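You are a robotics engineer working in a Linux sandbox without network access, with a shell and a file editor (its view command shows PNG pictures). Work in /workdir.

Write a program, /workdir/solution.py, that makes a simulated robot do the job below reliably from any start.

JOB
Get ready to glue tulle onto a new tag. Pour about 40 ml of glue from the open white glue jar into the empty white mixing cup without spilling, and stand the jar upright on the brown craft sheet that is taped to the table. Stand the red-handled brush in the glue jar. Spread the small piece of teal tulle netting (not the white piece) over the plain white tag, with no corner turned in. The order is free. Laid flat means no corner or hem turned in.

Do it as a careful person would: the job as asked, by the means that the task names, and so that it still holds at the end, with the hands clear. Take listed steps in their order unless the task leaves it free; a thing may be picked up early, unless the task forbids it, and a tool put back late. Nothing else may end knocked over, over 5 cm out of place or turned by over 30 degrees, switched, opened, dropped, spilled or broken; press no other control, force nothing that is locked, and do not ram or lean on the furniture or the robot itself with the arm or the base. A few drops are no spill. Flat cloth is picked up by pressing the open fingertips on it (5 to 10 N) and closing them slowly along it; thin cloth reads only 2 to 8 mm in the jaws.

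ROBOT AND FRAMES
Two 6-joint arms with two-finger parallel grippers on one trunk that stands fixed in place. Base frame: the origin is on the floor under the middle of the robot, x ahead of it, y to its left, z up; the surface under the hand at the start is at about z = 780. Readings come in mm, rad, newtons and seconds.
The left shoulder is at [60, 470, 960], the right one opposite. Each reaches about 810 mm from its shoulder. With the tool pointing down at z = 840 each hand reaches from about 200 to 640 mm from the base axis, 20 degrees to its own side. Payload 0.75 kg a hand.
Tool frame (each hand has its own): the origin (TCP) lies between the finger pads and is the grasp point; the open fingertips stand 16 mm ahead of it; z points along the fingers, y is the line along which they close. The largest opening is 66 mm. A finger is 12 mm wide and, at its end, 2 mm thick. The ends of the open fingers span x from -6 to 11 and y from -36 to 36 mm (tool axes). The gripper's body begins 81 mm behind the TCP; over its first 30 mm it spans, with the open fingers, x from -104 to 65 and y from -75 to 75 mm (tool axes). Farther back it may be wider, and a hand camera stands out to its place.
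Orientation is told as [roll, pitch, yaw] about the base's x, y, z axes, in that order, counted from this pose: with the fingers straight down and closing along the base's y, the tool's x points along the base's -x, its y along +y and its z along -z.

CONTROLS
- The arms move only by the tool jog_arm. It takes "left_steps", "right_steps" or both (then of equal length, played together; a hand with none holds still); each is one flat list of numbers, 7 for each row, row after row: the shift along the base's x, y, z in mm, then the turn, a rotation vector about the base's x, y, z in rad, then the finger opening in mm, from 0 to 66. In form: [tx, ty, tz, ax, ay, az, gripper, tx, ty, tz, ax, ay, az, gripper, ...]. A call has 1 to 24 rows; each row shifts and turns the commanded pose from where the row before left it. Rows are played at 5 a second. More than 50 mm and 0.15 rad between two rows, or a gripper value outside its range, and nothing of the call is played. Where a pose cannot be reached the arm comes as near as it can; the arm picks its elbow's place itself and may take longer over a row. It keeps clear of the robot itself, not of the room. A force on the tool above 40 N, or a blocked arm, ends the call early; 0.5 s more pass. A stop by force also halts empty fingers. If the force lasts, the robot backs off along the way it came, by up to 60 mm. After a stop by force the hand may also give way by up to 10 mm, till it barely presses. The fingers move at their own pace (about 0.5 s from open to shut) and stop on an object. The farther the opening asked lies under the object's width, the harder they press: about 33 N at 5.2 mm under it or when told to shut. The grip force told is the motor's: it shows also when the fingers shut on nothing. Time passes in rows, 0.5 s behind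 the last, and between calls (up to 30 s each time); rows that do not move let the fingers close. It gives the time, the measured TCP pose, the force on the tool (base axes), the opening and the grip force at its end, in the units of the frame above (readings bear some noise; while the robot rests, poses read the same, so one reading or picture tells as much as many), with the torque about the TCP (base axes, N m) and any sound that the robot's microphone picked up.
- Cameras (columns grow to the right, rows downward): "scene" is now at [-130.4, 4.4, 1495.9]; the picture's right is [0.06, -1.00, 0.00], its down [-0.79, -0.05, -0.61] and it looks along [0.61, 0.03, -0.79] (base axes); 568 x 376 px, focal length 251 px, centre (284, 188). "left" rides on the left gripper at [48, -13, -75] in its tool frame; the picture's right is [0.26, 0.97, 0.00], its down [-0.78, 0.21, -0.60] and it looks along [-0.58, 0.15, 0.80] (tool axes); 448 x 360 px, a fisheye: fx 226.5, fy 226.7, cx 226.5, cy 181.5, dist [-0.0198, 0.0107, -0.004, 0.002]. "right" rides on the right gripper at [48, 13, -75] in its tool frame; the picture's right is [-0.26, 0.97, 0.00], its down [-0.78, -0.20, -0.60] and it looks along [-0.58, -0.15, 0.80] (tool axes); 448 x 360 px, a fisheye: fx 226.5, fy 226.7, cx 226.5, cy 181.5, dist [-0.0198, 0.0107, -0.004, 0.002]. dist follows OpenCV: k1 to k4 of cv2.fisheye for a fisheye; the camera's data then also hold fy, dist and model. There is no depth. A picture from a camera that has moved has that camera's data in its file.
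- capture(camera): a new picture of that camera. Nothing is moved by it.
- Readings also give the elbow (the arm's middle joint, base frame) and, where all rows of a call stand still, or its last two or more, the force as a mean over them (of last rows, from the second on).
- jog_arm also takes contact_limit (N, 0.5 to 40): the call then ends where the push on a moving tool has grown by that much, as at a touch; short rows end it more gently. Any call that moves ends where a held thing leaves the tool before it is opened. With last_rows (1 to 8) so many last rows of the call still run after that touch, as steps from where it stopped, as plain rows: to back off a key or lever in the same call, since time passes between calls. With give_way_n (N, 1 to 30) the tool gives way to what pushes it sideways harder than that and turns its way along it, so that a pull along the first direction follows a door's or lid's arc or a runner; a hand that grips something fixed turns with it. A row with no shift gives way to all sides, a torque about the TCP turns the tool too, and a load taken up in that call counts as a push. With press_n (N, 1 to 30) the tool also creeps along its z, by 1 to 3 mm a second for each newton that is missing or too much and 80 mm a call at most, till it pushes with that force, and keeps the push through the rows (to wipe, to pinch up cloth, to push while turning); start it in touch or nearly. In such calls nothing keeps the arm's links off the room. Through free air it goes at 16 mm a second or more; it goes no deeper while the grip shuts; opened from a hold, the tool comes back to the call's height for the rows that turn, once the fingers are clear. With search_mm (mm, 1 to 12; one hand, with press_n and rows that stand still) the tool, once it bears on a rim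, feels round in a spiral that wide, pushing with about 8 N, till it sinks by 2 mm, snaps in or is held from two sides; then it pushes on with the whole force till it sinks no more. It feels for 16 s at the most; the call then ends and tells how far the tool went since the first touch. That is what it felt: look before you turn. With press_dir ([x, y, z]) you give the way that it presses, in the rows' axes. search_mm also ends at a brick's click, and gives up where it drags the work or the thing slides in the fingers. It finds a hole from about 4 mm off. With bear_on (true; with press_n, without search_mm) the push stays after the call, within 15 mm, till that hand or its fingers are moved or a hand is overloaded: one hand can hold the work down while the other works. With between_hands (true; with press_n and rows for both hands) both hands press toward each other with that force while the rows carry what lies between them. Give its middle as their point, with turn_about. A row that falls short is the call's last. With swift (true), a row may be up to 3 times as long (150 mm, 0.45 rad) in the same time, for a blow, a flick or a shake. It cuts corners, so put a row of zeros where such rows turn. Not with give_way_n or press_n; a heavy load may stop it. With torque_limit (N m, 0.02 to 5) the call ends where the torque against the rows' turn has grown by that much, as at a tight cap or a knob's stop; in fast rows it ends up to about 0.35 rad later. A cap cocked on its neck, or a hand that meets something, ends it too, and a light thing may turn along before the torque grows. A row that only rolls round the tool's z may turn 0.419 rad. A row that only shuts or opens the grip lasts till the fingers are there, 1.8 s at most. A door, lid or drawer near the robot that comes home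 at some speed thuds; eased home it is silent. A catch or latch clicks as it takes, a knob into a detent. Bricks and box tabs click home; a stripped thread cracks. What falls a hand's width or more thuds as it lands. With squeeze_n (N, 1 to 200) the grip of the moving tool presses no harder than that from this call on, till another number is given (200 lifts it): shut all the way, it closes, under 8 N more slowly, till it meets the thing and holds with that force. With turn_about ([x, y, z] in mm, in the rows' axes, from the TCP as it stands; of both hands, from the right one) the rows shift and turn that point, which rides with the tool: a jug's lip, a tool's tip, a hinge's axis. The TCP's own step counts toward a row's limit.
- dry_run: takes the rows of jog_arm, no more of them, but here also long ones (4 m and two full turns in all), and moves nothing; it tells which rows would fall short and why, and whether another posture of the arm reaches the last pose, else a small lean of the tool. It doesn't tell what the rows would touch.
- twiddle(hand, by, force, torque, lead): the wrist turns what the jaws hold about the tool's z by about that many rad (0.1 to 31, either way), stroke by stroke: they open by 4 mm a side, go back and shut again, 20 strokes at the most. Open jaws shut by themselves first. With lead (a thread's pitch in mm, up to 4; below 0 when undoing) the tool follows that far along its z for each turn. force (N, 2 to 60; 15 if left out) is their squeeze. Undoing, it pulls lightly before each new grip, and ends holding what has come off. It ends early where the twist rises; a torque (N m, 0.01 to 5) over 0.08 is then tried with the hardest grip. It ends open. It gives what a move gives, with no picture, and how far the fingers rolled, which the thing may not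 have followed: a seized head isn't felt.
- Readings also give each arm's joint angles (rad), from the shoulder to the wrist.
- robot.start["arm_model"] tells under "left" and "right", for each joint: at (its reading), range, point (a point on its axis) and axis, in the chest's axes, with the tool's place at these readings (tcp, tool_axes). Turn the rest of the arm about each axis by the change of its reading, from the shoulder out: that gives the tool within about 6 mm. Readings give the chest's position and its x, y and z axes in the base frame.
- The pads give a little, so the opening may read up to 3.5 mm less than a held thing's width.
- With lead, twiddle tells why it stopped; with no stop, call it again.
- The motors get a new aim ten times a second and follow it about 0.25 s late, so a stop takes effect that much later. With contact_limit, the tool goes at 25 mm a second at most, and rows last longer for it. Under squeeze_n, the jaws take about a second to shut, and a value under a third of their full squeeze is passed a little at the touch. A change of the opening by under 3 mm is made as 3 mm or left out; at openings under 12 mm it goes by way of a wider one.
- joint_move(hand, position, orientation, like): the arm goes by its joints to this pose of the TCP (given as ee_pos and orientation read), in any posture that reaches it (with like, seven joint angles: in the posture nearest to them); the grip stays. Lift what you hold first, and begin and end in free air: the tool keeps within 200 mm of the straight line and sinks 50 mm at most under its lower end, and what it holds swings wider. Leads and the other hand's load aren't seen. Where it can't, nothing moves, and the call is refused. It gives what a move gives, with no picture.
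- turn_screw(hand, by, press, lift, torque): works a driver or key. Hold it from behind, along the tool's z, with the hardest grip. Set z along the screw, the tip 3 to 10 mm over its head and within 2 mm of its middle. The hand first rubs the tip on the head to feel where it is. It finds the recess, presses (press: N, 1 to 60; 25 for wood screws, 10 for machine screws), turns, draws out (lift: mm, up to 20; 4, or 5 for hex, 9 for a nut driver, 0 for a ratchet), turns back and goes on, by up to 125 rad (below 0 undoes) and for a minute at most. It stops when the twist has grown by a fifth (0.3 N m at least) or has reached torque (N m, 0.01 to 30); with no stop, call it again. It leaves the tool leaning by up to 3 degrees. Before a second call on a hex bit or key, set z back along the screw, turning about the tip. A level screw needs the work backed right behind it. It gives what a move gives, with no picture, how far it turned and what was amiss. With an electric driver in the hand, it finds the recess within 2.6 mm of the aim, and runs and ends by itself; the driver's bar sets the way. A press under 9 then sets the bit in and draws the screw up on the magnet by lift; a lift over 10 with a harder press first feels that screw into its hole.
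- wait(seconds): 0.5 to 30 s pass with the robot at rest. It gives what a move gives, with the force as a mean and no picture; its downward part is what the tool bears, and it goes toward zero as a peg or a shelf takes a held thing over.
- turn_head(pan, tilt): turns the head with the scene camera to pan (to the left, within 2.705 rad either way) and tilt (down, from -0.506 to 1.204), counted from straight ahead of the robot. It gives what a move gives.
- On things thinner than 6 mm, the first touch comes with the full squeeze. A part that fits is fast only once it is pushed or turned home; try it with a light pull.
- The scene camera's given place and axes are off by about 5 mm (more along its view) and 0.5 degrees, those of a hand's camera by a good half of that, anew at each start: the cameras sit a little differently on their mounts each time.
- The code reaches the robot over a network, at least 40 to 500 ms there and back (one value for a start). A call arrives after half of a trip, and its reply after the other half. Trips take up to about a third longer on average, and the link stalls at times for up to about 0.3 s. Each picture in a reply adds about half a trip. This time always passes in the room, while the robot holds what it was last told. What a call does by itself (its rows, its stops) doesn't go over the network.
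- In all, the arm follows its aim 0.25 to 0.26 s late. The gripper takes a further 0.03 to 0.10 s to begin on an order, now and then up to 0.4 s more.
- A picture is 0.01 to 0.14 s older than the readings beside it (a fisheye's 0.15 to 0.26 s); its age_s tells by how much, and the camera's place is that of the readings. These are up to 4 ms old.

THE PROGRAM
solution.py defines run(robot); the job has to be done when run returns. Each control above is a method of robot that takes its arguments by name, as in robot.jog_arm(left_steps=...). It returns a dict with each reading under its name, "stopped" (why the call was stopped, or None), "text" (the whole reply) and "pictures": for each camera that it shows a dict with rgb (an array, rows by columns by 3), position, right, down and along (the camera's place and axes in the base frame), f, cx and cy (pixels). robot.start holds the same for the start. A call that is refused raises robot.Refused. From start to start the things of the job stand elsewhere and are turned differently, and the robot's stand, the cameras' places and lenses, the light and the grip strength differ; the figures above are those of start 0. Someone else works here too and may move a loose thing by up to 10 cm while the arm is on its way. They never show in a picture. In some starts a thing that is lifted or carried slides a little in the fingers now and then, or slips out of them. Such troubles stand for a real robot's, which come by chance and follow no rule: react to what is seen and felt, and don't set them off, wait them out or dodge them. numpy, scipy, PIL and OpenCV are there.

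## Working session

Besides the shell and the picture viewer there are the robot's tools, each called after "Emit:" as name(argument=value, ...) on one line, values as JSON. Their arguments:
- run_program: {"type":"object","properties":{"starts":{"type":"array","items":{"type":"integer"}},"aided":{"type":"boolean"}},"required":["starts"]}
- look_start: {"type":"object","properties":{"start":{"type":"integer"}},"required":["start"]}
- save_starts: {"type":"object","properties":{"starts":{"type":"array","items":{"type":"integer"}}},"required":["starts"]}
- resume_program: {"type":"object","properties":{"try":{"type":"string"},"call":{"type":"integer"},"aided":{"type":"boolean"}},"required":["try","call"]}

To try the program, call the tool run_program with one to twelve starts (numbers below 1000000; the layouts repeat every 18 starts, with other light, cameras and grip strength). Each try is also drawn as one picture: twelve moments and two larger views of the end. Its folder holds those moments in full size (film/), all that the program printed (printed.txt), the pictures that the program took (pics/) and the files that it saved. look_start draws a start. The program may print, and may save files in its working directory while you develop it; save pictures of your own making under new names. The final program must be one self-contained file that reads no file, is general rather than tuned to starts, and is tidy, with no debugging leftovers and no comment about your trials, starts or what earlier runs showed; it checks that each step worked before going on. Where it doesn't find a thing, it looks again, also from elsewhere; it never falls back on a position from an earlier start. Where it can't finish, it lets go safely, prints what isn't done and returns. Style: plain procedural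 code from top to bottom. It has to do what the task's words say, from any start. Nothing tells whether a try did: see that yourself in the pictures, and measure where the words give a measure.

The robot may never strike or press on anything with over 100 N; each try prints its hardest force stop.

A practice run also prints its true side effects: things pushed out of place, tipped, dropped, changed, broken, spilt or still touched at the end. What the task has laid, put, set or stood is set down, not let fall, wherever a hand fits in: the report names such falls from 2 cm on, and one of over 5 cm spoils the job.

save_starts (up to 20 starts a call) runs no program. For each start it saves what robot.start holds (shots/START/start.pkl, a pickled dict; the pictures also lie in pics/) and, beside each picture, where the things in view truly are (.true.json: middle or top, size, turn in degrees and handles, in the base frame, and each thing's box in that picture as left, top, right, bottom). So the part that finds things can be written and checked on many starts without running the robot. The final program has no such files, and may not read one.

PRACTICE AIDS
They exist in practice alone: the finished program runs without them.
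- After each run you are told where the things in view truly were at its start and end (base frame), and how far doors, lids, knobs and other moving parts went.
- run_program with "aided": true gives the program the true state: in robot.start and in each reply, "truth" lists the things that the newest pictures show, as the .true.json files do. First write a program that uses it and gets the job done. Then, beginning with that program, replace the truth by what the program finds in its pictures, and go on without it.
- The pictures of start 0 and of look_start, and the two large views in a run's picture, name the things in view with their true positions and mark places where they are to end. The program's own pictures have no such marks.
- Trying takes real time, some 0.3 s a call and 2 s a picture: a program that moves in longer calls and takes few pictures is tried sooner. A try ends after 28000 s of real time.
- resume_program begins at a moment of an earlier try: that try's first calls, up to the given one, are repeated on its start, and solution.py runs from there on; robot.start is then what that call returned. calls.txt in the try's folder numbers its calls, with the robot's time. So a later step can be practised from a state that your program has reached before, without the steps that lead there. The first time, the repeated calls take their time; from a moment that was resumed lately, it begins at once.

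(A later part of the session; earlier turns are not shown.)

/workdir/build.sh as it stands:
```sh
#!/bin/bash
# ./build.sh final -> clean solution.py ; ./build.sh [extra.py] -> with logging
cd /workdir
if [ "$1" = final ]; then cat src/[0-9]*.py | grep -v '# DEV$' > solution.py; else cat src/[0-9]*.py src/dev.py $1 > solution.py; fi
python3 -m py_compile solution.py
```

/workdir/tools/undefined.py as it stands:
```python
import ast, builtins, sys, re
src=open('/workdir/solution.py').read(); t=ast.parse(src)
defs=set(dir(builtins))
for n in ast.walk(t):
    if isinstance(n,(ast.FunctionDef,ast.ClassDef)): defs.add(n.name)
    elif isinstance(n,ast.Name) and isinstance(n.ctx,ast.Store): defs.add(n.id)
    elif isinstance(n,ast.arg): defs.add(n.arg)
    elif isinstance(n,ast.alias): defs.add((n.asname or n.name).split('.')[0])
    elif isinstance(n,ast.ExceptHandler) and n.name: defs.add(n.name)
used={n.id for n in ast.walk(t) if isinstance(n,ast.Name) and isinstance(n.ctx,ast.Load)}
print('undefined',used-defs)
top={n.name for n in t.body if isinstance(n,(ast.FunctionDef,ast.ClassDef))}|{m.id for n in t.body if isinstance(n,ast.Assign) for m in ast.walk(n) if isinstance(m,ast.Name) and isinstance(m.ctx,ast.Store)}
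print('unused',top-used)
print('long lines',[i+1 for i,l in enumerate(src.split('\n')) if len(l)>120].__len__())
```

```bash
cd /workdir; ./build.sh final; python3 tools/undefined.py; grep -nE 'note\(|truth|DEV' solution.py; wc solution.py; sed -n 1,420p solution.py
```

```text
undefined set()
unused {'run'}
long lines 0
 1389  8461 66668 solution.py
"""Pour 40 ml of glue, stand the jar on the craft sheet with the brush in it, spread the tulle on the tag."""
from itertools import product

import cv2
import numpy as np
from scipy.ndimage import gaussian_filter1d, maximum_filter1d, uniform_filter
from scipy.optimize import least_squares
from scipy.spatial.transform import Rotation

TABLE = 780.0
JAR_HEIGHT, CRUST_RADIUS, MOUTH_RADIUS = 85.0, 24.0, 22.5
CUP_HEIGHT, CUP_RADIUS = 51.0, 39.0
CUP_DEPTH, CUP_FLOOR, CUP_FLARE = 49.0, 27.0, 0.22
UP = np.array([0.0, 0.0, 1.0])
STATE = {}


class Unfinished(Exception):
    """A step that went wrong; its text says how."""


# ---------------------------------------------------------------- arm geometry

SHOULDER = {'left': np.array([60.0, 470.0, 960.0]), 'right': np.array([60.0, -470.0, 960.0])}
JOINT_SIGN = {'left': np.array([-1, 1, 1, -1, 1, -1]), 'right': np.ones(6)}
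UPPER_ARM, FOREARM, HAND = 305.9, 300.0, 199.8
ELBOW_OFFSET = np.arctan2(60.0, 300.0)
JOINT_LOW = np.array([-3.054, -1.815, 0.035, -3.054, -1.833, -3.054])
JOINT_HIGH = np.array([3.054, 1.222, 3.107, 3.054, 2.199, 3.054])
JOINT_LAG = np.array([0.002, 0.012, 0.007, 0.001, 0.003, 0.003])
FINGERS_DOWN = np.diag([-1.0, 1.0, -1.0])
FINGERTIPS = np.array([4.0, 0.0, 16.0])
HAND_BALLS = np.array([[52, -13, -85, 32], [0, 25, -40, 22], [0, -25, -40, 22], [0, 45, -112, 34], [0, -45, -112, 34],
                       [-70, 0, -112, 38], [35, 0, -135, 35]], float)


def rx(a):
    return np.array([[1, 0, 0], [0, np.cos(a), -np.sin(a)], [0, np.sin(a), np.cos(a)]])


def ry(a):
    return np.array([[np.cos(a), 0, np.sin(a)], [0, 1, 0], [-np.sin(a), 0, np.cos(a)]])


def rz(a):
    return np.array([[np.cos(a), -np.sin(a), 0], [np.sin(a), np.cos(a), 0], [0, 0, 1]])


def turn(vector):
    return Rotation.from_rotvec(vector).as_matrix()


def turn_of(matrix):
    return Rotation.from_matrix(matrix).as_rotvec()


def unit(v):
    return np.asarray(v, float) / np.linalg.norm(v)


def heading(angle):
    return np.array([np.cos(angle), np.sin(angle), 0.0])


def angle_of(direction):
    return np.arctan2(direction[1], direction[0])


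def apart(a, b):
    """Level distance between two points."""
    return np.hypot(a[0] - b[0], a[1] - b[1])


def bearing(hand, point):
    """Direction of a point as seen from the shoulder."""
    return angle_of(point[:2] - SHOULDER[hand][:2])


def attitude(azimuth, lean, roll=0.0):
    """Tool axes with the fingers leaning from the vertical toward an azimuth."""
    return rz(azimuth) @ ry(-lean) @ FINGERS_DOWN @ rz(roll)


def tipped(azimuth, lean):
    """The turn that leans fingers from the vertical toward an azimuth."""
    return turn(heading(azimuth - np.pi / 2) * lean)


def forward(hand, q):
    waist = rz(q[0])
    elbow = SHOULDER[hand] + UPPER_ARM * (waist @ ry(q[1] + ELBOW_OFFSET))[:, 2]
    forearm = waist @ ry(q[1] + q[2] - np.pi / 2)
    axes = forearm @ rx(q[3]) @ ry(q[4]) @ rx(q[5]) @ ry(np.pi / 2)
    return elbow + FOREARM * forearm[:, 0] + HAND * axes[:, 2], axes


def inverse(hand, position, axes, near=0.0):
    """Joint angles for a pose (the wrist posture nearest to `near`), or None out of reach."""
    wrist = position - HAND * axes[:, 2] - SHOULDER[hand]
    span = np.linalg.norm(wrist)
    if not 60 < span < UPPER_ARM + FOREARM - 1:
        return None
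    waist = np.arctan2(wrist[1], wrist[0])
    shoulder = (np.arctan2(np.hypot(wrist[0], wrist[1]), wrist[2]) - ELBOW_OFFSET
                - np.arccos((UPPER_ARM ** 2 + span ** 2 - FOREARM ** 2) / (2 * UPPER_ARM * span)))
    elbow = ELBOW_OFFSET + np.arccos((span ** 2 - UPPER_ARM ** 2 - FOREARM ** 2) / (2 * UPPER_ARM * FOREARM))
    w = (rz(waist) @ ry(shoulder + elbow - np.pi / 2)).T @ axes @ ry(-np.pi / 2)
    postures = [np.array([waist, shoulder, elbow, np.arctan2(s * w[1, 0], -s * w[2, 0]),
                          s * np.arccos(np.clip(w[0, 0], -1, 1)), np.arctan2(s * w[0, 1], s * w[0, 2])])
                for s in (1, -1)]
    return min(postures, key=lambda q: np.abs(q - near).sum())


def in_reach(hand, position, axes, span=590.0):
    """Whether the arm takes a pose with some room to spare."""
    q = inverse(hand, position, axes)
    return (q is not None and np.linalg.norm(position - HAND * axes[:, 2] - SHOULDER[hand]) < span
            and (q > JOINT_LOW + 0.07).all() and (q < JOINT_HIGH - 0.07).all())


def pulled_in(hand, position, axes, span=600.0):
    """The pose, shifted toward the shoulder if the arm is too short for it."""
    wrist = position - HAND * axes[:, 2] - SHOULDER[hand]
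    most = np.sqrt(max(span ** 2 - wrist[2] ** 2, 1.0))
    return position - wrist * [1, 1, 0] * max(0.0, 1 - most / np.hypot(wrist[0], wrist[1])), axes


def clearance(position, axes, others=('jar', 'cup')):
    """The least gap between the hand's bulk and the table or the standing things."""
    middles, radii = position + HAND_BALLS[:, :3] @ axes.T, HAND_BALLS[:, 3]
    gaps = [middles[:, 2] - radii - TABLE + 15]
    for name, radius, height in (('jar', 34.0, JAR_HEIGHT), ('cup', CUP_RADIUS, CUP_HEIGHT)):
        if name in others and name in STATE['seen']:
            aside = np.linalg.norm((middles - STATE['seen'][name]['at'])[:, :2], axis=1) - radius
            gaps.append(np.hypot(np.maximum(aside, 0), np.maximum(middles[:, 2] - TABLE - height, 0)) - radii)
    return np.min(gaps)


def line(start, end, step=24.0, twist=0.09):
    """Poses along the straight way between two poses, without the first."""
    shift, rotation = end[0] - start[0], turn_of(end[1] @ start[1].T)
    count = max(1, int(np.ceil(max(np.linalg.norm(shift) / step, np.linalg.norm(rotation) / twist))))
    return [(start[0] + shift * f, turn(rotation * f) @ start[1]) for f in np.arange(1, count + 1) / count]


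# ---------------------------------------------------------------- moving

SAFE_HEIGHT = 945.0
PRESS_DEPTH = 22.0
PARKED = {'left': np.array([300.0, 560.0, 1080.0]), 'right': np.array([300.0, -480.0, 1050.0])}


def reading(name):
    return np.array(STATE['reply'][name], float)


def pose(hand):
    turned = Rotation.from_euler('xyz', reading(hand + '_orientation')).as_matrix()
    return reading(hand + '_ee_pos'), turned @ FINGERS_DOWN


def opening(hand):
    return float(reading(hand + '_gripper_width'))


def joints(hand):
    measured = np.delete(reading(hand + '_joint angles'), 2) * JOINT_SIGN[hand]
    exact = inverse(hand, *pose(hand), near=measured)
    return measured if exact is None or np.abs(exact - measured).max() > 0.03 else exact


def jog(robot, hand, rows):
    """Play rows of shift and turn with the present grip; returns why they stopped, or None."""
    for first in range(0, len(rows), 24):
        steps = [float(v) for row in rows[first:first + 24] for v in (*row, STATE['grip'][hand])]
        STATE['reply'] = robot.jog_arm(**{hand + '_steps': steps})
        load = STATE['load'].get(hand)
        if load and opening(hand) < load['least']:
            del STATE['load'][hand]
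            STATE['seen'][load['name']]['at'][:2] = pose(hand)[0][:2]
            raise Unfinished(f"the {load['name']} slipped out of the fingers")
        if STATE['reply']['stopped']:
            break
    return STATE['reply']['stopped']


def follow(robot, hand, poses):
    """Go through poses, leading each joint by the lag of its friction. A stopped move is taken up again twice."""
    for _ in range(3):
        q, lag = joints(hand), STATE['lag'][hand]
        last, turning, rows = forward(hand, q + lag), q, []
        for aim in poses:
            q = inverse(hand, *pulled_in(hand, *aim), near=q)
            if q is None:
                raise Unfinished('a pose is out of reach')
            moving = np.abs(q - turning) > 0.002
            lag = np.where(moving, np.sign(q - turning) * JOINT_LAG, lag)
            turning = np.where(moving, q, turning)
            for row_end in line(last, forward(hand, q + lag), 48.0, 0.145):
                rows.append(np.r_[row_end[0] - last[0], turn_of(row_end[1] @ last[1].T)])
                last = row_end
        STATE['lag'][hand] = lag
        if not jog(robot, hand, rows):
            return
        STATE['lag'][hand], now = np.zeros(6), pose(hand)
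        nearest = int(np.argmin([len(line(now, aim, 2.0, 0.01)) for aim in poses]))
        poses = line(now, poses[nearest], 10.0, 0.05) + poses[nearest + 1:]
    raise Unfinished(f"the {hand} arm was stopped: {STATE['reply']['stopped']}")


def move(robot, hand, position, axes, step=20.0, within=None):
    """Go straight to a pose; with `within` (mm), correct until the readings are that near."""
    follow(robot, hand, line(pose(hand), (position, axes), step))
    for _ in range(4 if within else 0):
        now = pose(hand)
        if np.linalg.norm(now[0] - position) < within and np.linalg.norm(turn_of(now[1] @ axes.T)) < 0.02:
            break
        follow(robot, hand, line(now, (position, axes)))


def glide(robot, hand, corners, step):
    """Go from where the hand is through some poses, easing in and out."""
    fine = [p for a, b in zip([pose(hand)] + corners, corners) for p in line(a, b, step / 8, step / 2100)]
    times = np.linspace(0, 1, 3 + int(len(fine) / 8 * 1.4))[1:]
    follow(robot, hand, [fine[int(round(t * t * (3 - 2 * t) * (len(fine) - 1)))] for t in times])


def travel(robot, hand, position, axes, step=36.0, floor=SAFE_HEIGHT):
    """Rise over everything on the table, swing the joints round to a pose and sink to it."""
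    def raised(place, tool):
        return pulled_in(hand, np.r_[place[:2], max(place[2], floor)], tool, 590.0)

    first, last = inverse(hand, *raised(*pose(hand)), near=joints(hand)), inverse(hand, *raised(position, axes))
    if first is None or last is None:
        raise Unfinished('a pose is out of reach')
    swing = np.linspace(first, last, 2 + int(np.abs(last - first).max() / 0.15))
    glide(robot, hand, [raised(*forward(hand, q)) for q in swing] + [(position, axes)], step)


def work_fingers(robot, hand, widths, press=None):
    """Take the fingers through these openings, one in each row; with `press` (N) the hand bears down meanwhile."""
    STATE['grip'][hand] = float(widths[-1])
    steps = {hand + '_steps': [float(v) for width in widths for v in (0, 0, 0, 0, 0, 0, width)]}
    STATE['reply'] = robot.jog_arm(**steps, **(dict(press_n=press, press_dir=[0, 0, -1]) if press else {}))
    if press and not STATE['reply']['stopped']:
        (position, axes), q = pose(hand), joints(hand)
        STATE['lag'][hand] = inverse(hand, *pulled_in(hand, position - PRESS_DEPTH * UP, axes), near=q) - q


def touch_down(robot, hand, position, axes, press):
    """Sink slowly to a pose in which something touches, and on till the hand bears down with `press` N."""
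    follow(robot, hand, line(pose(hand), (position, axes), 3.0) + [(position, axes)])
    work_fingers(robot, hand, [STATE['grip'][hand]] * 10, press)


def ease_off(robot, hand):
    """Take back most of the push that a press has left."""
    jog(robot, hand, [np.r_[0, 0, PRESS_DEPTH / 4, 0, 0, 0]] * 3)
    STATE['lag'][hand] = STATE['lag'][hand] / 4


def hold(hand, name, least):
    """Note what the fingers have shut on, and where; from now on an opening under `least` means that it is lost."""
    if opening(hand) < least:
        raise Unfinished(f'the fingers missed the {name}')
    STATE['load'][hand] = dict(name=name, least=least, taken=pose(hand))


def release(robot, hand, widths):
    STATE['load'].pop(hand, None)
    work_fingers(robot, hand, widths)


def rise(robot, hand, height=60.0):
    move(robot, hand, pose(hand)[0] + height * UP, pose(hand)[1], step=8)


def park(robot, hand):
    if np.linalg.norm(pose(hand)[0] - PARKED[hand]) > 40:
        STATE['grip'][hand] = 66.0
        travel(robot, hand, PARKED[hand], attitude(0, 0), floor=1000.0)


# ---------------------------------------------------------------- pictures

CAMERA_PLACE = {'left': np.array([48.0, -13.0, -75.0]), 'right': np.array([48.0, 13.0, -75.0])}
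FINGER_OUTLINES = np.array([[[9.1, -49.2, 2], [8.6, -33.6, 16], [-1.0, -33.5, 16], [-15.2, -37.6, -3]],
                            [[9.4, 49.3, 2], [8.8, 33.7, 16], [-0.6, 33.5, 16], [-4.9, 32.8, -3]]])
GREY, BLUE, GREEN, TEAL = 0, 1, 2, 3


def overexposed(picture):
    return (picture['rgb'].max(2) > 250).mean()


def look(robot, camera, tries=3):
    """The least overexposed of a few new pictures, with its shades: log grey, blue and green over red, and teal."""
    pictures = []
    while len(pictures) < tries and all(overexposed(picture) > 0.12 for picture in pictures):
        pictures.append(robot.capture(camera=camera)['pictures'][camera])
    picture = dict(min(pictures, key=overexposed))
    for name in ('position', 'right', 'down', 'along'):
        picture[name] = np.array(picture[name], float)
    if camera in STATE['mount']:
        picture['position'] = picture['position'] + pose(camera)[1] @ STATE['mount'][camera]
    logs = np.log(cv2.GaussianBlur(picture['rgb'].astype(np.float32), (0, 0), 0.7) + 10)
    teal = np.log(picture['rgb'].astype(np.float32) + 10) @ np.float32([-0.7, 1.0, -0.3])
    picture['shades'] = np.dstack([logs.mean(2), logs[..., 2] - logs[..., 0], logs[..., 1] - logs[..., 0], teal])
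    return picture


def project(picture, points):
    """Pixels (column, row) of points in the base frame."""
    d = np.asarray(points, float) - picture['position']
    x, y, z = d @ picture['right'], d @ picture['down'], d @ picture['along']
    if 'dist' in picture:
        off = np.hypot(x, y) + 1e-9
        angle = np.arctan2(off, z)
        scale = angle * np.polyval([*picture['dist'][::-1], 1.0], np.minimum(angle, 1.5) ** 2) / off
    else:
        scale = 1 / np.maximum(z, 1e-6)
    return np.stack([picture['cx'] + picture['f'] * x * scale,
                     picture['cy'] + picture.get('fy', picture['f']) * y * scale], -1)


def sample(picture, points, image=None):
    """The picture's shades, or an image's values, at a 2-D array of points; NaN outside the picture."""
    image = picture['shades'] if image is None else image
    pixels = project(picture, points).astype(np.float32)
    return cv2.remap(image.astype(np.float32), pixels[..., 0], pixels[..., 1], cv2.INTER_LINEAR,
                     borderMode=cv2.BORDER_CONSTANT, borderValue=[np.nan] * 4)


def grid(middle, half, cell, across=(1, 0, 0), along=(0, 1, 0)):
    """Points of a square round `middle`: columns run `across`, rows `along`."""
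    steps = np.arange(-int(half / cell), int(half / cell) + 1) * cell
    return middle + steps[None, :, None] * np.array(across) + steps[:, None, None] * np.array(along)


def on_plane(picture, points, through, normal=UP):
    """Where the lines of sight to the points cross a plane."""
    sight = points - picture['position']
    return picture['position'] + sight * ((through - picture['position']) @ normal / (sight @ normal))[..., None]


def rescaled(picture, point, scale):
    """Where a thing truly is that looks `scale` times too large when taken to be at `point`."""
    return picture['position'] + (point - picture['position']) / scale


def against_table(picture, middle):
    """The picture's shades less those of the bare table round `middle`; dark specks in glare count as teal."""
    points, brightest = grid(np.r_[middle[:2], TABLE], 240, 4), picture['rgb'].max(2)
    seen = np.isfinite(sample(picture, points, brightest)) & (points[..., 0] < 560)
    if seen.sum() < 100:
        return picture['shades'] * np.nan
    near, level = sample(picture, points)[seen], sample(picture, points, brightest)[seen]
    table = np.median(near[near[:, GREY] >= np.percentile(near[:, GREY], 60)], 0)
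    exposed = (level < 245) & (level > 0.8 * min(np.percentile(level, 85), 245))
    if exposed.any():
        table[BLUE:] = np.median(near[exposed, BLUE:], 0)
    shades = picture['shades'] - table
    specks = cv2.morphologyEx(picture['rgb'][..., 0], cv2.MORPH_BLACKHAT, disc(3)) / 255
    shades[..., TEAL] = np.where(brightest > 250, np.clip(3 * (specks - 0.016), 0, 0.1), shades[..., TEAL])
    return shades


def on_workplace(points):
    """Whether points lie on the near part of the table, clear of the supplies along its back."""
    return (points[..., 0] > 200) & (points[..., 0] < 740)


def smooth(values, sigma):
    """A blur that leaves NaN out."""
    known = np.isfinite(values).astype(np.float32)
    total = cv2.GaussianBlur(np.nan_to_num(values).astype(np.float32), (0, 0), sigma)
    return np.where(known > 0, total / (cv2.GaussianBlur(known, (0, 0), sigma) + 1e-6), np.nan)


def patches(mask, least):
    """The connected parts of a mask with at least so many cells, the largest first."""
    _, labels, stats, _ = cv2.connectedComponentsWithStats(mask.astype(np.uint8))
    areas = stats[:, cv2.CC_STAT_AREA]
    return [labels == k for k in np.argsort(-areas) if k and areas[k] >= least]


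def disc(radius):
    return cv2.getStructuringElement(cv2.MORPH_ELLIPSE, (2 * int(radius) + 1,) * 2)


def fit_mount(picture):
    """How far the left camera sits from its given place (tool axes), by the outline of the open fingers."""
    position, axes = pose('left')
    outline = np.vstack([np.linspace(finger[k], finger[k + 1], 12) for finger in FINGER_OUTLINES for k in range(3)])
    edges = np.hypot(*np.gradient(np.log(np.minimum(cv2.GaussianBlur(picture['rgb'].mean(2), (0, 0), 1.0), 170) + 40)))
    shift = np.zeros(3)
    for reach, step in ((9, 1.0), (1, 0.2)):
        steps = np.arange(-reach, reach + step / 2, step)
        shifts = shift + np.stack(np.meshgrid(steps, steps, steps), -1).reshape(-1, 1, 3)
        scores = sample(picture, position + (outline - shifts) @ axes.T, edges).mean(1)
        shift = shifts[scores.argmax(), 0]
    return shift, scores.max()


# ---------------------------------------------------------------- finding the jar and the cup

def spokes(normal, count):
    """Unit directions all round a normal."""
    across = unit(np.cross(normal, [0.3, 0.9, 0.1]))
    angles = np.arange(count) * 2 * np.pi / count
    return np.outer(np.cos(angles), across) + np.outer(np.sin(angles), np.cross(normal, across))


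def circles(middle, radii, normal=UP, count=72):
    """Points of circles: one row for each angle, one column for each radius."""
    return middle + spokes(normal, count)[:, None, :] * np.atleast_1d(radii)[None, :, None]


def fit_rings(picture, rings, guess, search, normal=UP, allowed=None, spread=0.15):
    """Middle of concentric edges, and the share of them that shows.
```

```bash
cd /workdir; cat src/50_tulle.py; cat src/90_run.py
```

```text
# ---------------------------------------------------------------- the tulle

PINCH_OPENING, CLOTH_WIDTH = 18.0, 0.35
HOVER, DRAG_HEIGHT = 105.0, 25.0
PINCH_TO_MIDDLE, PINCH_TO_SWIVEL = 29.0, 45.0
TULLE_AREA, HEM_TO_MIDDLE = 5200.0, 37.0
PINCH_DEPTHS, PINCH_TILTS = (8.5, 9.2, 10.0, 10.5, 11.0), np.radians([0.0, 2.5, -2.0, 4.0, 0.0])


def tips_at(point, axes):
    """The TCP that puts the lowest corner of the fingertips on a point."""
    return point - axes @ FINGERTIPS + UP * 5 * abs(axes[2, 0])


def lean_of(axes):
    return np.degrees(np.arccos(min(1.0, -axes[2, 2])))


def leaned_out(hand, point, axes):
    """Tool axes, leaned outward no more than the fingertips need to reach a point, and that lean in degrees."""
    for lean in range(45):
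        leaned = tipped(bearing(hand, point), np.radians(lean)) @ axes
        if in_reach(hand, tips_at(point, leaned), leaned):
            return leaned, lean
    return leaned, np.inf


def pinch_axes(outward, hem):
    """The most upright tool axes that close across a hem with both fingertips on the table; None out of reach."""
    for lean, way in product(np.radians(np.arange(0, 41, 2)), (1, -1)):
        axes = attitude(angle_of(outward) + way * np.pi / 2, lean)
        low = tips_at(hem, axes)
        if in_reach('left', low, axes, 585) and in_reach('left', low - HOVER * axes[:, 2], axes, 598):
            return axes
    return None


def drag_path(hem, outward, axes, middle, facing):
    """Cost and poses for drawing the pinched cloth low over the table till it lies on `middle`, its hem `facing` ahead.

    The hand turns as the trailing cloth does, so that the cloth is neither twisted nor pushed.
    """
    end = np.r_[(middle + PINCH_TO_MIDDLE * facing)[:2], hem[2]]
    shares = np.linspace(0, 1, 4 + int(apart(hem, end) / 7))[:, None]
    bend = end - 0.4 * apart(hem, end) * facing
    points = (1 - shares) ** 2 * hem + 2 * shares * (1 - shares) * bend + shares ** 2 * end
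    yaws, pushed = [angle_of(outward)], 0.0
    for step in np.diff(points, axis=0):
        ahead, aside, _ = rz(-yaws[-1]) @ step
        pushed += max(0.0, -ahead)
        yaws.append(yaws[-1] + aside / PINCH_TO_SWIVEL)
    forced = angle_of(rz(-yaws[-1]) @ facing)
    poses, leans = [], []
    for point, yaw in zip(points, yaws + forced * shares[:, 0] ** 2):
        raised = point + UP * min(DRAG_HEIGHT, 16 + 0.3 * apart(point, end))
        leaned, lean = leaned_out('left', raised, rz(yaw - yaws[0]) @ axes)
        poses.append((tips_at(raised, leaned), leaned))
        leans.append(lean)
    gap = min(clearance(position - 8 * UP, leaned) for position, leaned in poses)
    turned = np.degrees(np.abs(np.diff(yaws)).sum())
    return 2 * pushed + np.degrees(abs(forced)) + 0.4 * turned + 0.5 * max(leans) + 5 * max(0, 15 - gap), poses


def plan_drag(tulle, tag):
    """Cost, side to pinch, tool axes and final facing of the easiest drag onto the tag, by a hem on the hand's side."""
    plans = [(np.inf, None, None, None)]
    for outward, hem in tulle['sides']:
        axes = pinch_axes(outward, hem)
        if axes is not None:
            cramped = max(0, 12 - clearance(tips_at(hem, axes), axes))
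            awkward = 5 * cramped + 0.5 * lean_of(axes) + 50 * (1 - outward[1])
            for quarter, slant in product(range(4), (0, -15, 15)):
                facing = heading(tag['angle'] + np.radians(90 * quarter + slant))
                cost = drag_path(hem, outward, axes, tag['at'], facing)[0] + awkward + 0.6 * abs(slant)
                plans.append((cost, (outward, hem), axes, facing))
    return min(plans, key=lambda plan: plan[0])


def plan_slide(tulle, tag, brush):
    """The shift that brings the tulle well into the left hand's reach, or as near as the tag and the brush allow."""
    outline = np.linspace(TAG_OUTLINE[:-1], TAG_OUTLINE[1:], 15).reshape(-1, 2)
    obstacles = [(tag['at'] + outline @ rz(tag['angle']).T[:2], 21.0),
                 (brush['at'] + np.outer(np.linspace(-70, 120, 20), brush['along']), 9.0)]
    square = np.array([outward for outward, _ in tulle['sides']]).T

    def gaps(shift):
        return np.array([((points - tulle['at'] - shift) @ square).max(1).min() - HEM_TO_MIDDLE - margin
                         for points, margin in obstacles])

    def effort(shift):
        return max(apart(tulle['at'] + shift, SHOULDER['left']), 615) + 0.2 * np.linalg.norm(shift)

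    shifts = [np.zeros(3)]
    for angle in np.radians(np.arange(75, 181, 15)):
        for length in range(20, 240, 5):
            if (gaps(length * heading(angle)) < np.minimum(gaps(0), 0)).any():
                break
            shifts.append(length * heading(angle))
    return min(shifts, key=effort)


def slide_tulle(robot, shift):
    """Slide the tulle over the table under the shut fingertips of the right hand."""
    move(robot, 'left', *pulled_in('left', pose('left')[0] + [0, 200, 60], pose('left')[1]))
    start = locate(robot, 'tulle', 'right')['at']
    axes, _ = leaned_out('right', start + shift + 50 * UP, attitude(bearing('right', start + shift), 0))
    move(robot, 'right', tips_at(start, axes) - HOVER * axes[:, 2], axes)
    found = notice('tulle', look(robot, 'right'), start, 40)
    if found:
        STATE['grip']['right'] = 0.0
        low = tips_at(np.r_[found['at'][:2], TABLE + 1] + 12 * unit(shift), axes)
        move(robot, 'right', low + 22 * UP, axes, within=3)
        touch_down(robot, 'right', low, axes, 2)
        count = int(np.linalg.norm(shift) / 7)
        jog(robot, 'right', [np.r_[shift / count, 0, 0, 0]] * count)
        rise(robot, 'right')
        note('  slid', shift, tuls())  # DEV
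        found['at'] = found['at'] + shift
    park(robot, 'right')


def hem_offset(picture, hem, outward):
    """How far outward of `hem` the tulle's side runs in a picture from just above it."""
    shades = against_table(picture, hem)
    clear = cv2.erode((shades[..., GREY] > -1.0).astype(np.uint8), disc(3)) > 0
    points = grid(hem, 28, 0.5, outward, np.cross(UP, outward))
    flat = sample(picture, points, np.where(clear, shades[..., TEAL], np.nan))
    flat = smooth(flat, 2)
    flat = np.minimum(flat, np.median(np.r_[flat[:, :45][np.isfinite(flat[:, :45])], 0.0]))
    counts, sums = np.isfinite(flat).sum(0), np.nansum(flat, 0)
    means = np.convolve(sums, np.ones(24), 'valid') / np.maximum(np.convolve(counts, np.ones(24), 'valid'), 1)
    steps = means[2:64] - means[26:88]
    note('  hem offset', steps.argmax() * 0.5 - 15.25, steps.max())  # DEV
    return steps.argmax() * 0.5 - 15.25 if steps.max() > 0.012 else None


def hover_over_hem(robot, tulle, side, axes):
    """Look at the chosen hem from above it; returns its outward direction, its middle and the tool axes for it."""
    STATE['grip']['left'] = PINCH_OPENING
    travel(robot, 'left', tips_at(side[1], axes) - HOVER * axes[:, 2], axes, floor=900.0)
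    nearer = notice('tulle', look(robot, 'left'), tulle['at'], 40)
    if nearer and apart(nearer['at'], tulle['at']) > 25:
        raise Unfinished('the tulle was no longer in its place')
    outward, hem = max(nearer['sides'], key=lambda other: other[0] @ side[0]) if nearer else side
    better = pinch_axes(outward, hem)
    if better is not None and better[:, 1] @ axes[:, 1] > 0.9:
        axes = better
    return outward, np.r_[hem[:2], TABLE + 1], axes


def pinch_hem(robot, outward, hem, axes):
    """Pinch up a hem with one finger on the cloth and one beside it; returns where the hand found the hem.

    A shallow pinch creases the cloth least. After a miss the next one is a little deeper, and tilted,
    since the fingertips may not be as level as they read.
    """
    variant = STATE['misses'] % len(PINCH_DEPTHS)
    axes = turn(np.cross(UP, outward) * PINCH_TILTS[variant]) @ axes
    straddle = tips_at(outward * (PINCH_OPENING / 2 - PINCH_DEPTHS[variant]), axes)
    for _ in range(3):
        move(robot, 'left', hem + straddle + 22 * UP, axes, step=15, within=2)
        offset = hem_offset(look(robot, 'left'), hem, outward)
        if offset is None:
            raise Unfinished('the tulle was no longer in its place')
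        hem = hem + offset * outward
        if abs(offset) < 5:
            break
    correction = np.zeros(3)
    for attempt in range(4):
        touch_down(robot, 'left', hem + straddle + correction, axes, 2)
        hem[2] = (pose('left')[0] - straddle)[2]
        hem = hem + (hem_offset(look(robot, 'left'), hem, outward) or 0.0) * outward
        miss = (pose('left')[0] - straddle - hem) @ outward
        note('  down', miss, hem[2], tuls())  # DEV
        if attempt == 3 or -1.6 < miss < 2.5:
            break
        correction = correction - 0.3 * miss * outward
        rise(robot, 'left', 90)
        move(robot, 'left', hem + straddle + correction + 22 * UP, axes, step=15, within=2)
    work_fingers(robot, 'left', [PINCH_OPENING] * 3 + [14, 14, 10, 10, 6, 6, 0, 0, 0], 3)
    note('PINCH', opening('left'), PINCH_DEPTHS[variant] - miss, 'lean', lean_of(axes), tuls())  # DEV
    STATE['misses'] += opening('left') < CLOTH_WIDTH
    hold('left', 'tulle', CLOTH_WIDTH)
    return hem


def lies_over(tulle, tag):
    along, across = rz(-tag['angle'])[:2] @ (tulle['at'] - tag['at'])
    note('OVER', along, across, tulle['area'] / TULLE_AREA, tuls(), true_offset())  # DEV
    return abs(along) < 28 and abs(across) < 15


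def check_tulle(robot):
    """See that the tulle lies open over the tag; glare may hide part of it from one side, so look from up to three."""
    STATE['grip']['left'] = 66.0
    place, placed = STATE['seen']['tag']['at'], False
    for azimuth in (None, np.radians(110), np.radians(40)):
        picture = look_at(robot, 'left', place, 185, azimuth)
        tag, tulle = (notice(name, picture, place, 40) for name in ('tag', 'tulle'))
        if tag and tulle and lies_over(tulle, tag):
            placed = True
            if tulle['area'] > 0.8 * TULLE_AREA:
                return
    if not placed:
        raise Unfinished("the tulle doesn't lie over the tag")
    print("Not done: the tulle lies on the tag, but it isn't fully open.")


def drag_tulle(robot, tulle, tag):
    """Pinch the tulle by a hem, draw it onto the tag and let go just above the tag."""
    cost, side, axes, facing = plan_drag(tulle, tag)
    awkward = side is None or lean_of(axes) > 19 or cost > 70
    if awkward and (shift := plan_slide(tulle, tag, STATE['seen'].get('brush') or locate_brush(robot, 'left'))).any():
        slide_tulle(robot, shift)
        tulle = locate(robot, 'tulle', azimuth=np.radians(-80))
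        cost, side, axes, facing = plan_drag(tulle, tag)
    if side is None:
        raise Unfinished('the tulle is out of reach')
    note('plan', cost, side[0], lean_of(axes), facing, tulle['area'], tuls())  # DEV
    outward, hem, axes = hover_over_hem(robot, tulle, side, axes)
    sight_error = tulle['at'] - (pinch_hem(robot, outward, hem, axes) - HEM_TO_MIDDLE * outward)
    note('  sight error', sight_error)  # DEV
    aim = tag['at'] - np.clip(0.8 * sight_error, -15, 15)
    _, poses = drag_path(pose('left')[0] - tips_at(np.zeros(3), axes), outward, axes, aim, facing)
    move(robot, 'left', *poses[0], step=6)
    note('  lifted', pose('left')[0] - poses[0][0], tuls())  # DEV
    for first in range(1, len(poses), 10):
        follow(robot, 'left', poses[first:first + 10])
    position, axes = poses[-1]
    move(robot, 'left', position - 8 * UP + 2 * facing, axes, step=3, within=2)
    note('  laid', tuls(), reading('left_contact_force'))  # DEV
    release(robot, 'left', [6, 12, 18, 24, 24])
    move(robot, 'left', pose('left')[0] + 50 * UP, axes, step=6)
    STATE['seen']['tulle']['at'] = tag['at'].copy()


def spread_tulle(robot):
    STATE['grip']['left'] = 66.0
    tag = locate(robot, 'tag', distance=190)
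    tulle = locate(robot, 'tulle', azimuth=np.radians(-80))
    if not lies_over(tulle, tag):
        drag_tulle(robot, tulle, tag)
    check_tulle(robot)


# ---------------------------------------------------------------- the job

def let_go(robot):
    """Put back whatever the hands still hold and draw them clear of the things."""
    for hand in ('right', 'left'):
        load = STATE['load'].get(hand)
        if load and load['name'] == 'jar':
            set_jar_down(robot, STATE['seen']['jar']['at'], load['taken'][1])
        elif load and load['name'] == 'brush':
            lay_brush_down(robot, hand, *load['taken'])
        elif pose(hand)[0][2] < 900:
            release(robot, hand, [min(opening(hand) + 12, 66)] * 3)
            rise(robot, hand)
        if hand == 'right':
            park(robot, hand)


def clear_hands(robot):
    park(robot, 'left')


def carry_out(robot, step, attempts, text):
    """Do a step of the job. Where it goes wrong, let go and begin it again with a new look at the things."""
    if SKIP(step): return  # DEV
    for _ in range(attempts):
        try:
            let_go(robot)
            step(robot)
            return
        except (Unfinished, robot.Refused, ValueError) as trouble:
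            reason = trouble
            note('TROUBLE', repr(reason))  # DEV
    print(f'Not done: {text} ({reason}).')


def run(robot):
    STATE.clear()
    STATE.update(reply=robot.start, grip=dict(left=66.0, right=66.0), lag=dict(left=np.zeros(6), right=np.zeros(6)),
                 load={}, mount={}, seen={}, misses=0, glue=0.0)
    carry_out(robot, survey, 2, 'look over the table')
    carry_out(robot, spread_tulle, 7, 'spread the tulle over the tag')
    carry_out(robot, pour_and_set_down, 8, 'pour the glue and stand the jar on the sheet')
    carry_out(robot, stand_brush, 5, 'stand the brush in the jar')
    carry_out(robot, clear_hands, 3, 'take the hands away')
```

```bash
cd /workdir; ls runs/035_start112 runs/035_start112/pics | head -80; cat runs/035_start112/dev.txt | tail -30; cat runs/035_start112/printed.txt
```

```text
runs/035_start112:
calls.txt
dev.txt
film
film.png
log.pkl
pics
printed.txt
solution.py

runs/035_start112/pics:
000_left.json
000_left.png
000_right.json
000_right.png
000_scene.json
000_scene.png
003_left.json
003_left.png
005_left.json
005_left.png
006_left.json
006_left.png
008_left.json
008_left.png
009_left.json
009_left.png
011_left.json
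011_left.png
013_left.json
013_left.png
014_left.json
014_left.png
016_left.json
016_left.png
018_left.json
018_left.png
019_left.json
019_left.png
020_left.json
020_left.png
023_left.json
023_left.png
026_left.json
026_left.png
029_left.json
029_left.png
030_left.json
030_left.png
031_left.json
031_left.png
034_left.json
034_left.png
038_right.json
038_right.png
040_right.json
040_right.png
055_left.json
055_left.png
057_left.json
057_left.png
058_left.json
058_left.png
061_left.json
061_left.png
062_left.json
062_left.png
063_left.json
063_left.png
069_left.json
069_left.png
070_left.json
070_left.png
071_left.json
071_left.png
075_left.json
075_left.png
095_left.json
095_left.png
096_left.json
27s#5   survey tag [468.0 168.2 786.7] (0.42, 0.69, 0.54, 0.53, 0.42) err[-4.0 -11.8]
27s#5   survey tulle [486.3 -63.8 782.0] (1.04, 1.01) err[-3.7 -12.8]
27s#5   survey brush [304.0 -74.8 785.2] (1.00, 1.00) err[-34.0 -19.8]
37s#6   notice tag ([468.7 173.7 785.2], 0.46) err[-3.3 -6.3]
42s#7   notice tulle ([488.6 -59.2 782.0], 1.04) err[-1.43 -8.2]
42s#7 OVER -7.2 233.6 1.03 T[490.0 -51.0 783.0] cz [0, 1, 1, 2] top 9.0 open 0.99 off[-5.9 231.6]
52s#8   notice tulle ([485.8 -52.1 782.0], 1.04) err[-4.2 -1.14]
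54s#9   notice tulle ([487.2 -52.4 782.0], 1.04) err[-2.75 -1.41]
61s#9   sunk [-1.20 -2.96 1.18] [0.80 1.60 7.6]
64s#9   pressed [-1.20 -2.96 1.08] [2.20 1.00 6.7]
70s#9   slid [-35.0 60.6 0.00] T[455.0 8.0 783.0] cz [0, 1, 1, 3] top 10.0 open 0.99
81s#10   notice tulle ([451.1 -0.03 782.0], 1.05) err[-3.9 -8.0]
81s#10 plan 39.2 [-0.14 0.99 0.00] 0.00 [-0.05 1.00 0.00] 5417.0 T[455.0 8.0 783.0] cz [0, 1, 1, 3] top 10.0 open 0.99
88s#11   notice tulle ([449.6 -0.13 782.0], 1.05) err[-5.4 -8.1]
95s#12   hem offset 3.2 0.04
100s#12   sunk [1.23 2.38 5.7] [1.40 -3.5 1.20]
103s#12   pressed [3.6 -0.22 1.10] [6.5 -8.9 8.5]
103s#13   hem offset 0.25 0.04
103s#13   down -1.00 782.1 T[455.0 7.0 782.0] cz [0, 1, 1, 4] top 11.0 open 1.0
108s#13 PINCH 1.00 9.5 lean 0.00 T[453.0 14.0 783.0] cz [7, 0, 1, 7] top 10.0 open 0.93
108s#13   sight error [2.19 -4.9 -0.10]
110s#13   lifted [-4.0 5.0 0.60] T[448.0 25.0 790.0] cz [32, 0, 2, 32] top 32.0 open 0.82
125s#13   laid T[468.0 179.0 785.0] cz [13, 1, 3, 14] top 14.0 open 0.94 [-2.50 0.20 4.2]
138s#14   notice tag ([468.5 173.3 785.4], 0.51) err[-3.5 -6.7]
138s#14   notice tulle None 
148s#15   notice tag None 
148s#15   notice tulle ([467.7 173.0 782.0], 1.03) err[-1.30 -4.0]
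154s#16   notice tag ([470.9 172.7 784.9], 0.55) err[-1.12 -7.3]
154s#16   notice tulle ([468.7 170.7 782.0], 0.93) err[-0.27 -6.3]
154s#16 OVER 2.27 1.91 0.79 T[469.0 177.0 784.0] cz [1, 2, 3, 6] top 11.0 open 0.99 off[3.2 2.84]
Not done: the tulle lies on the tag, but it isn't fully open.
```

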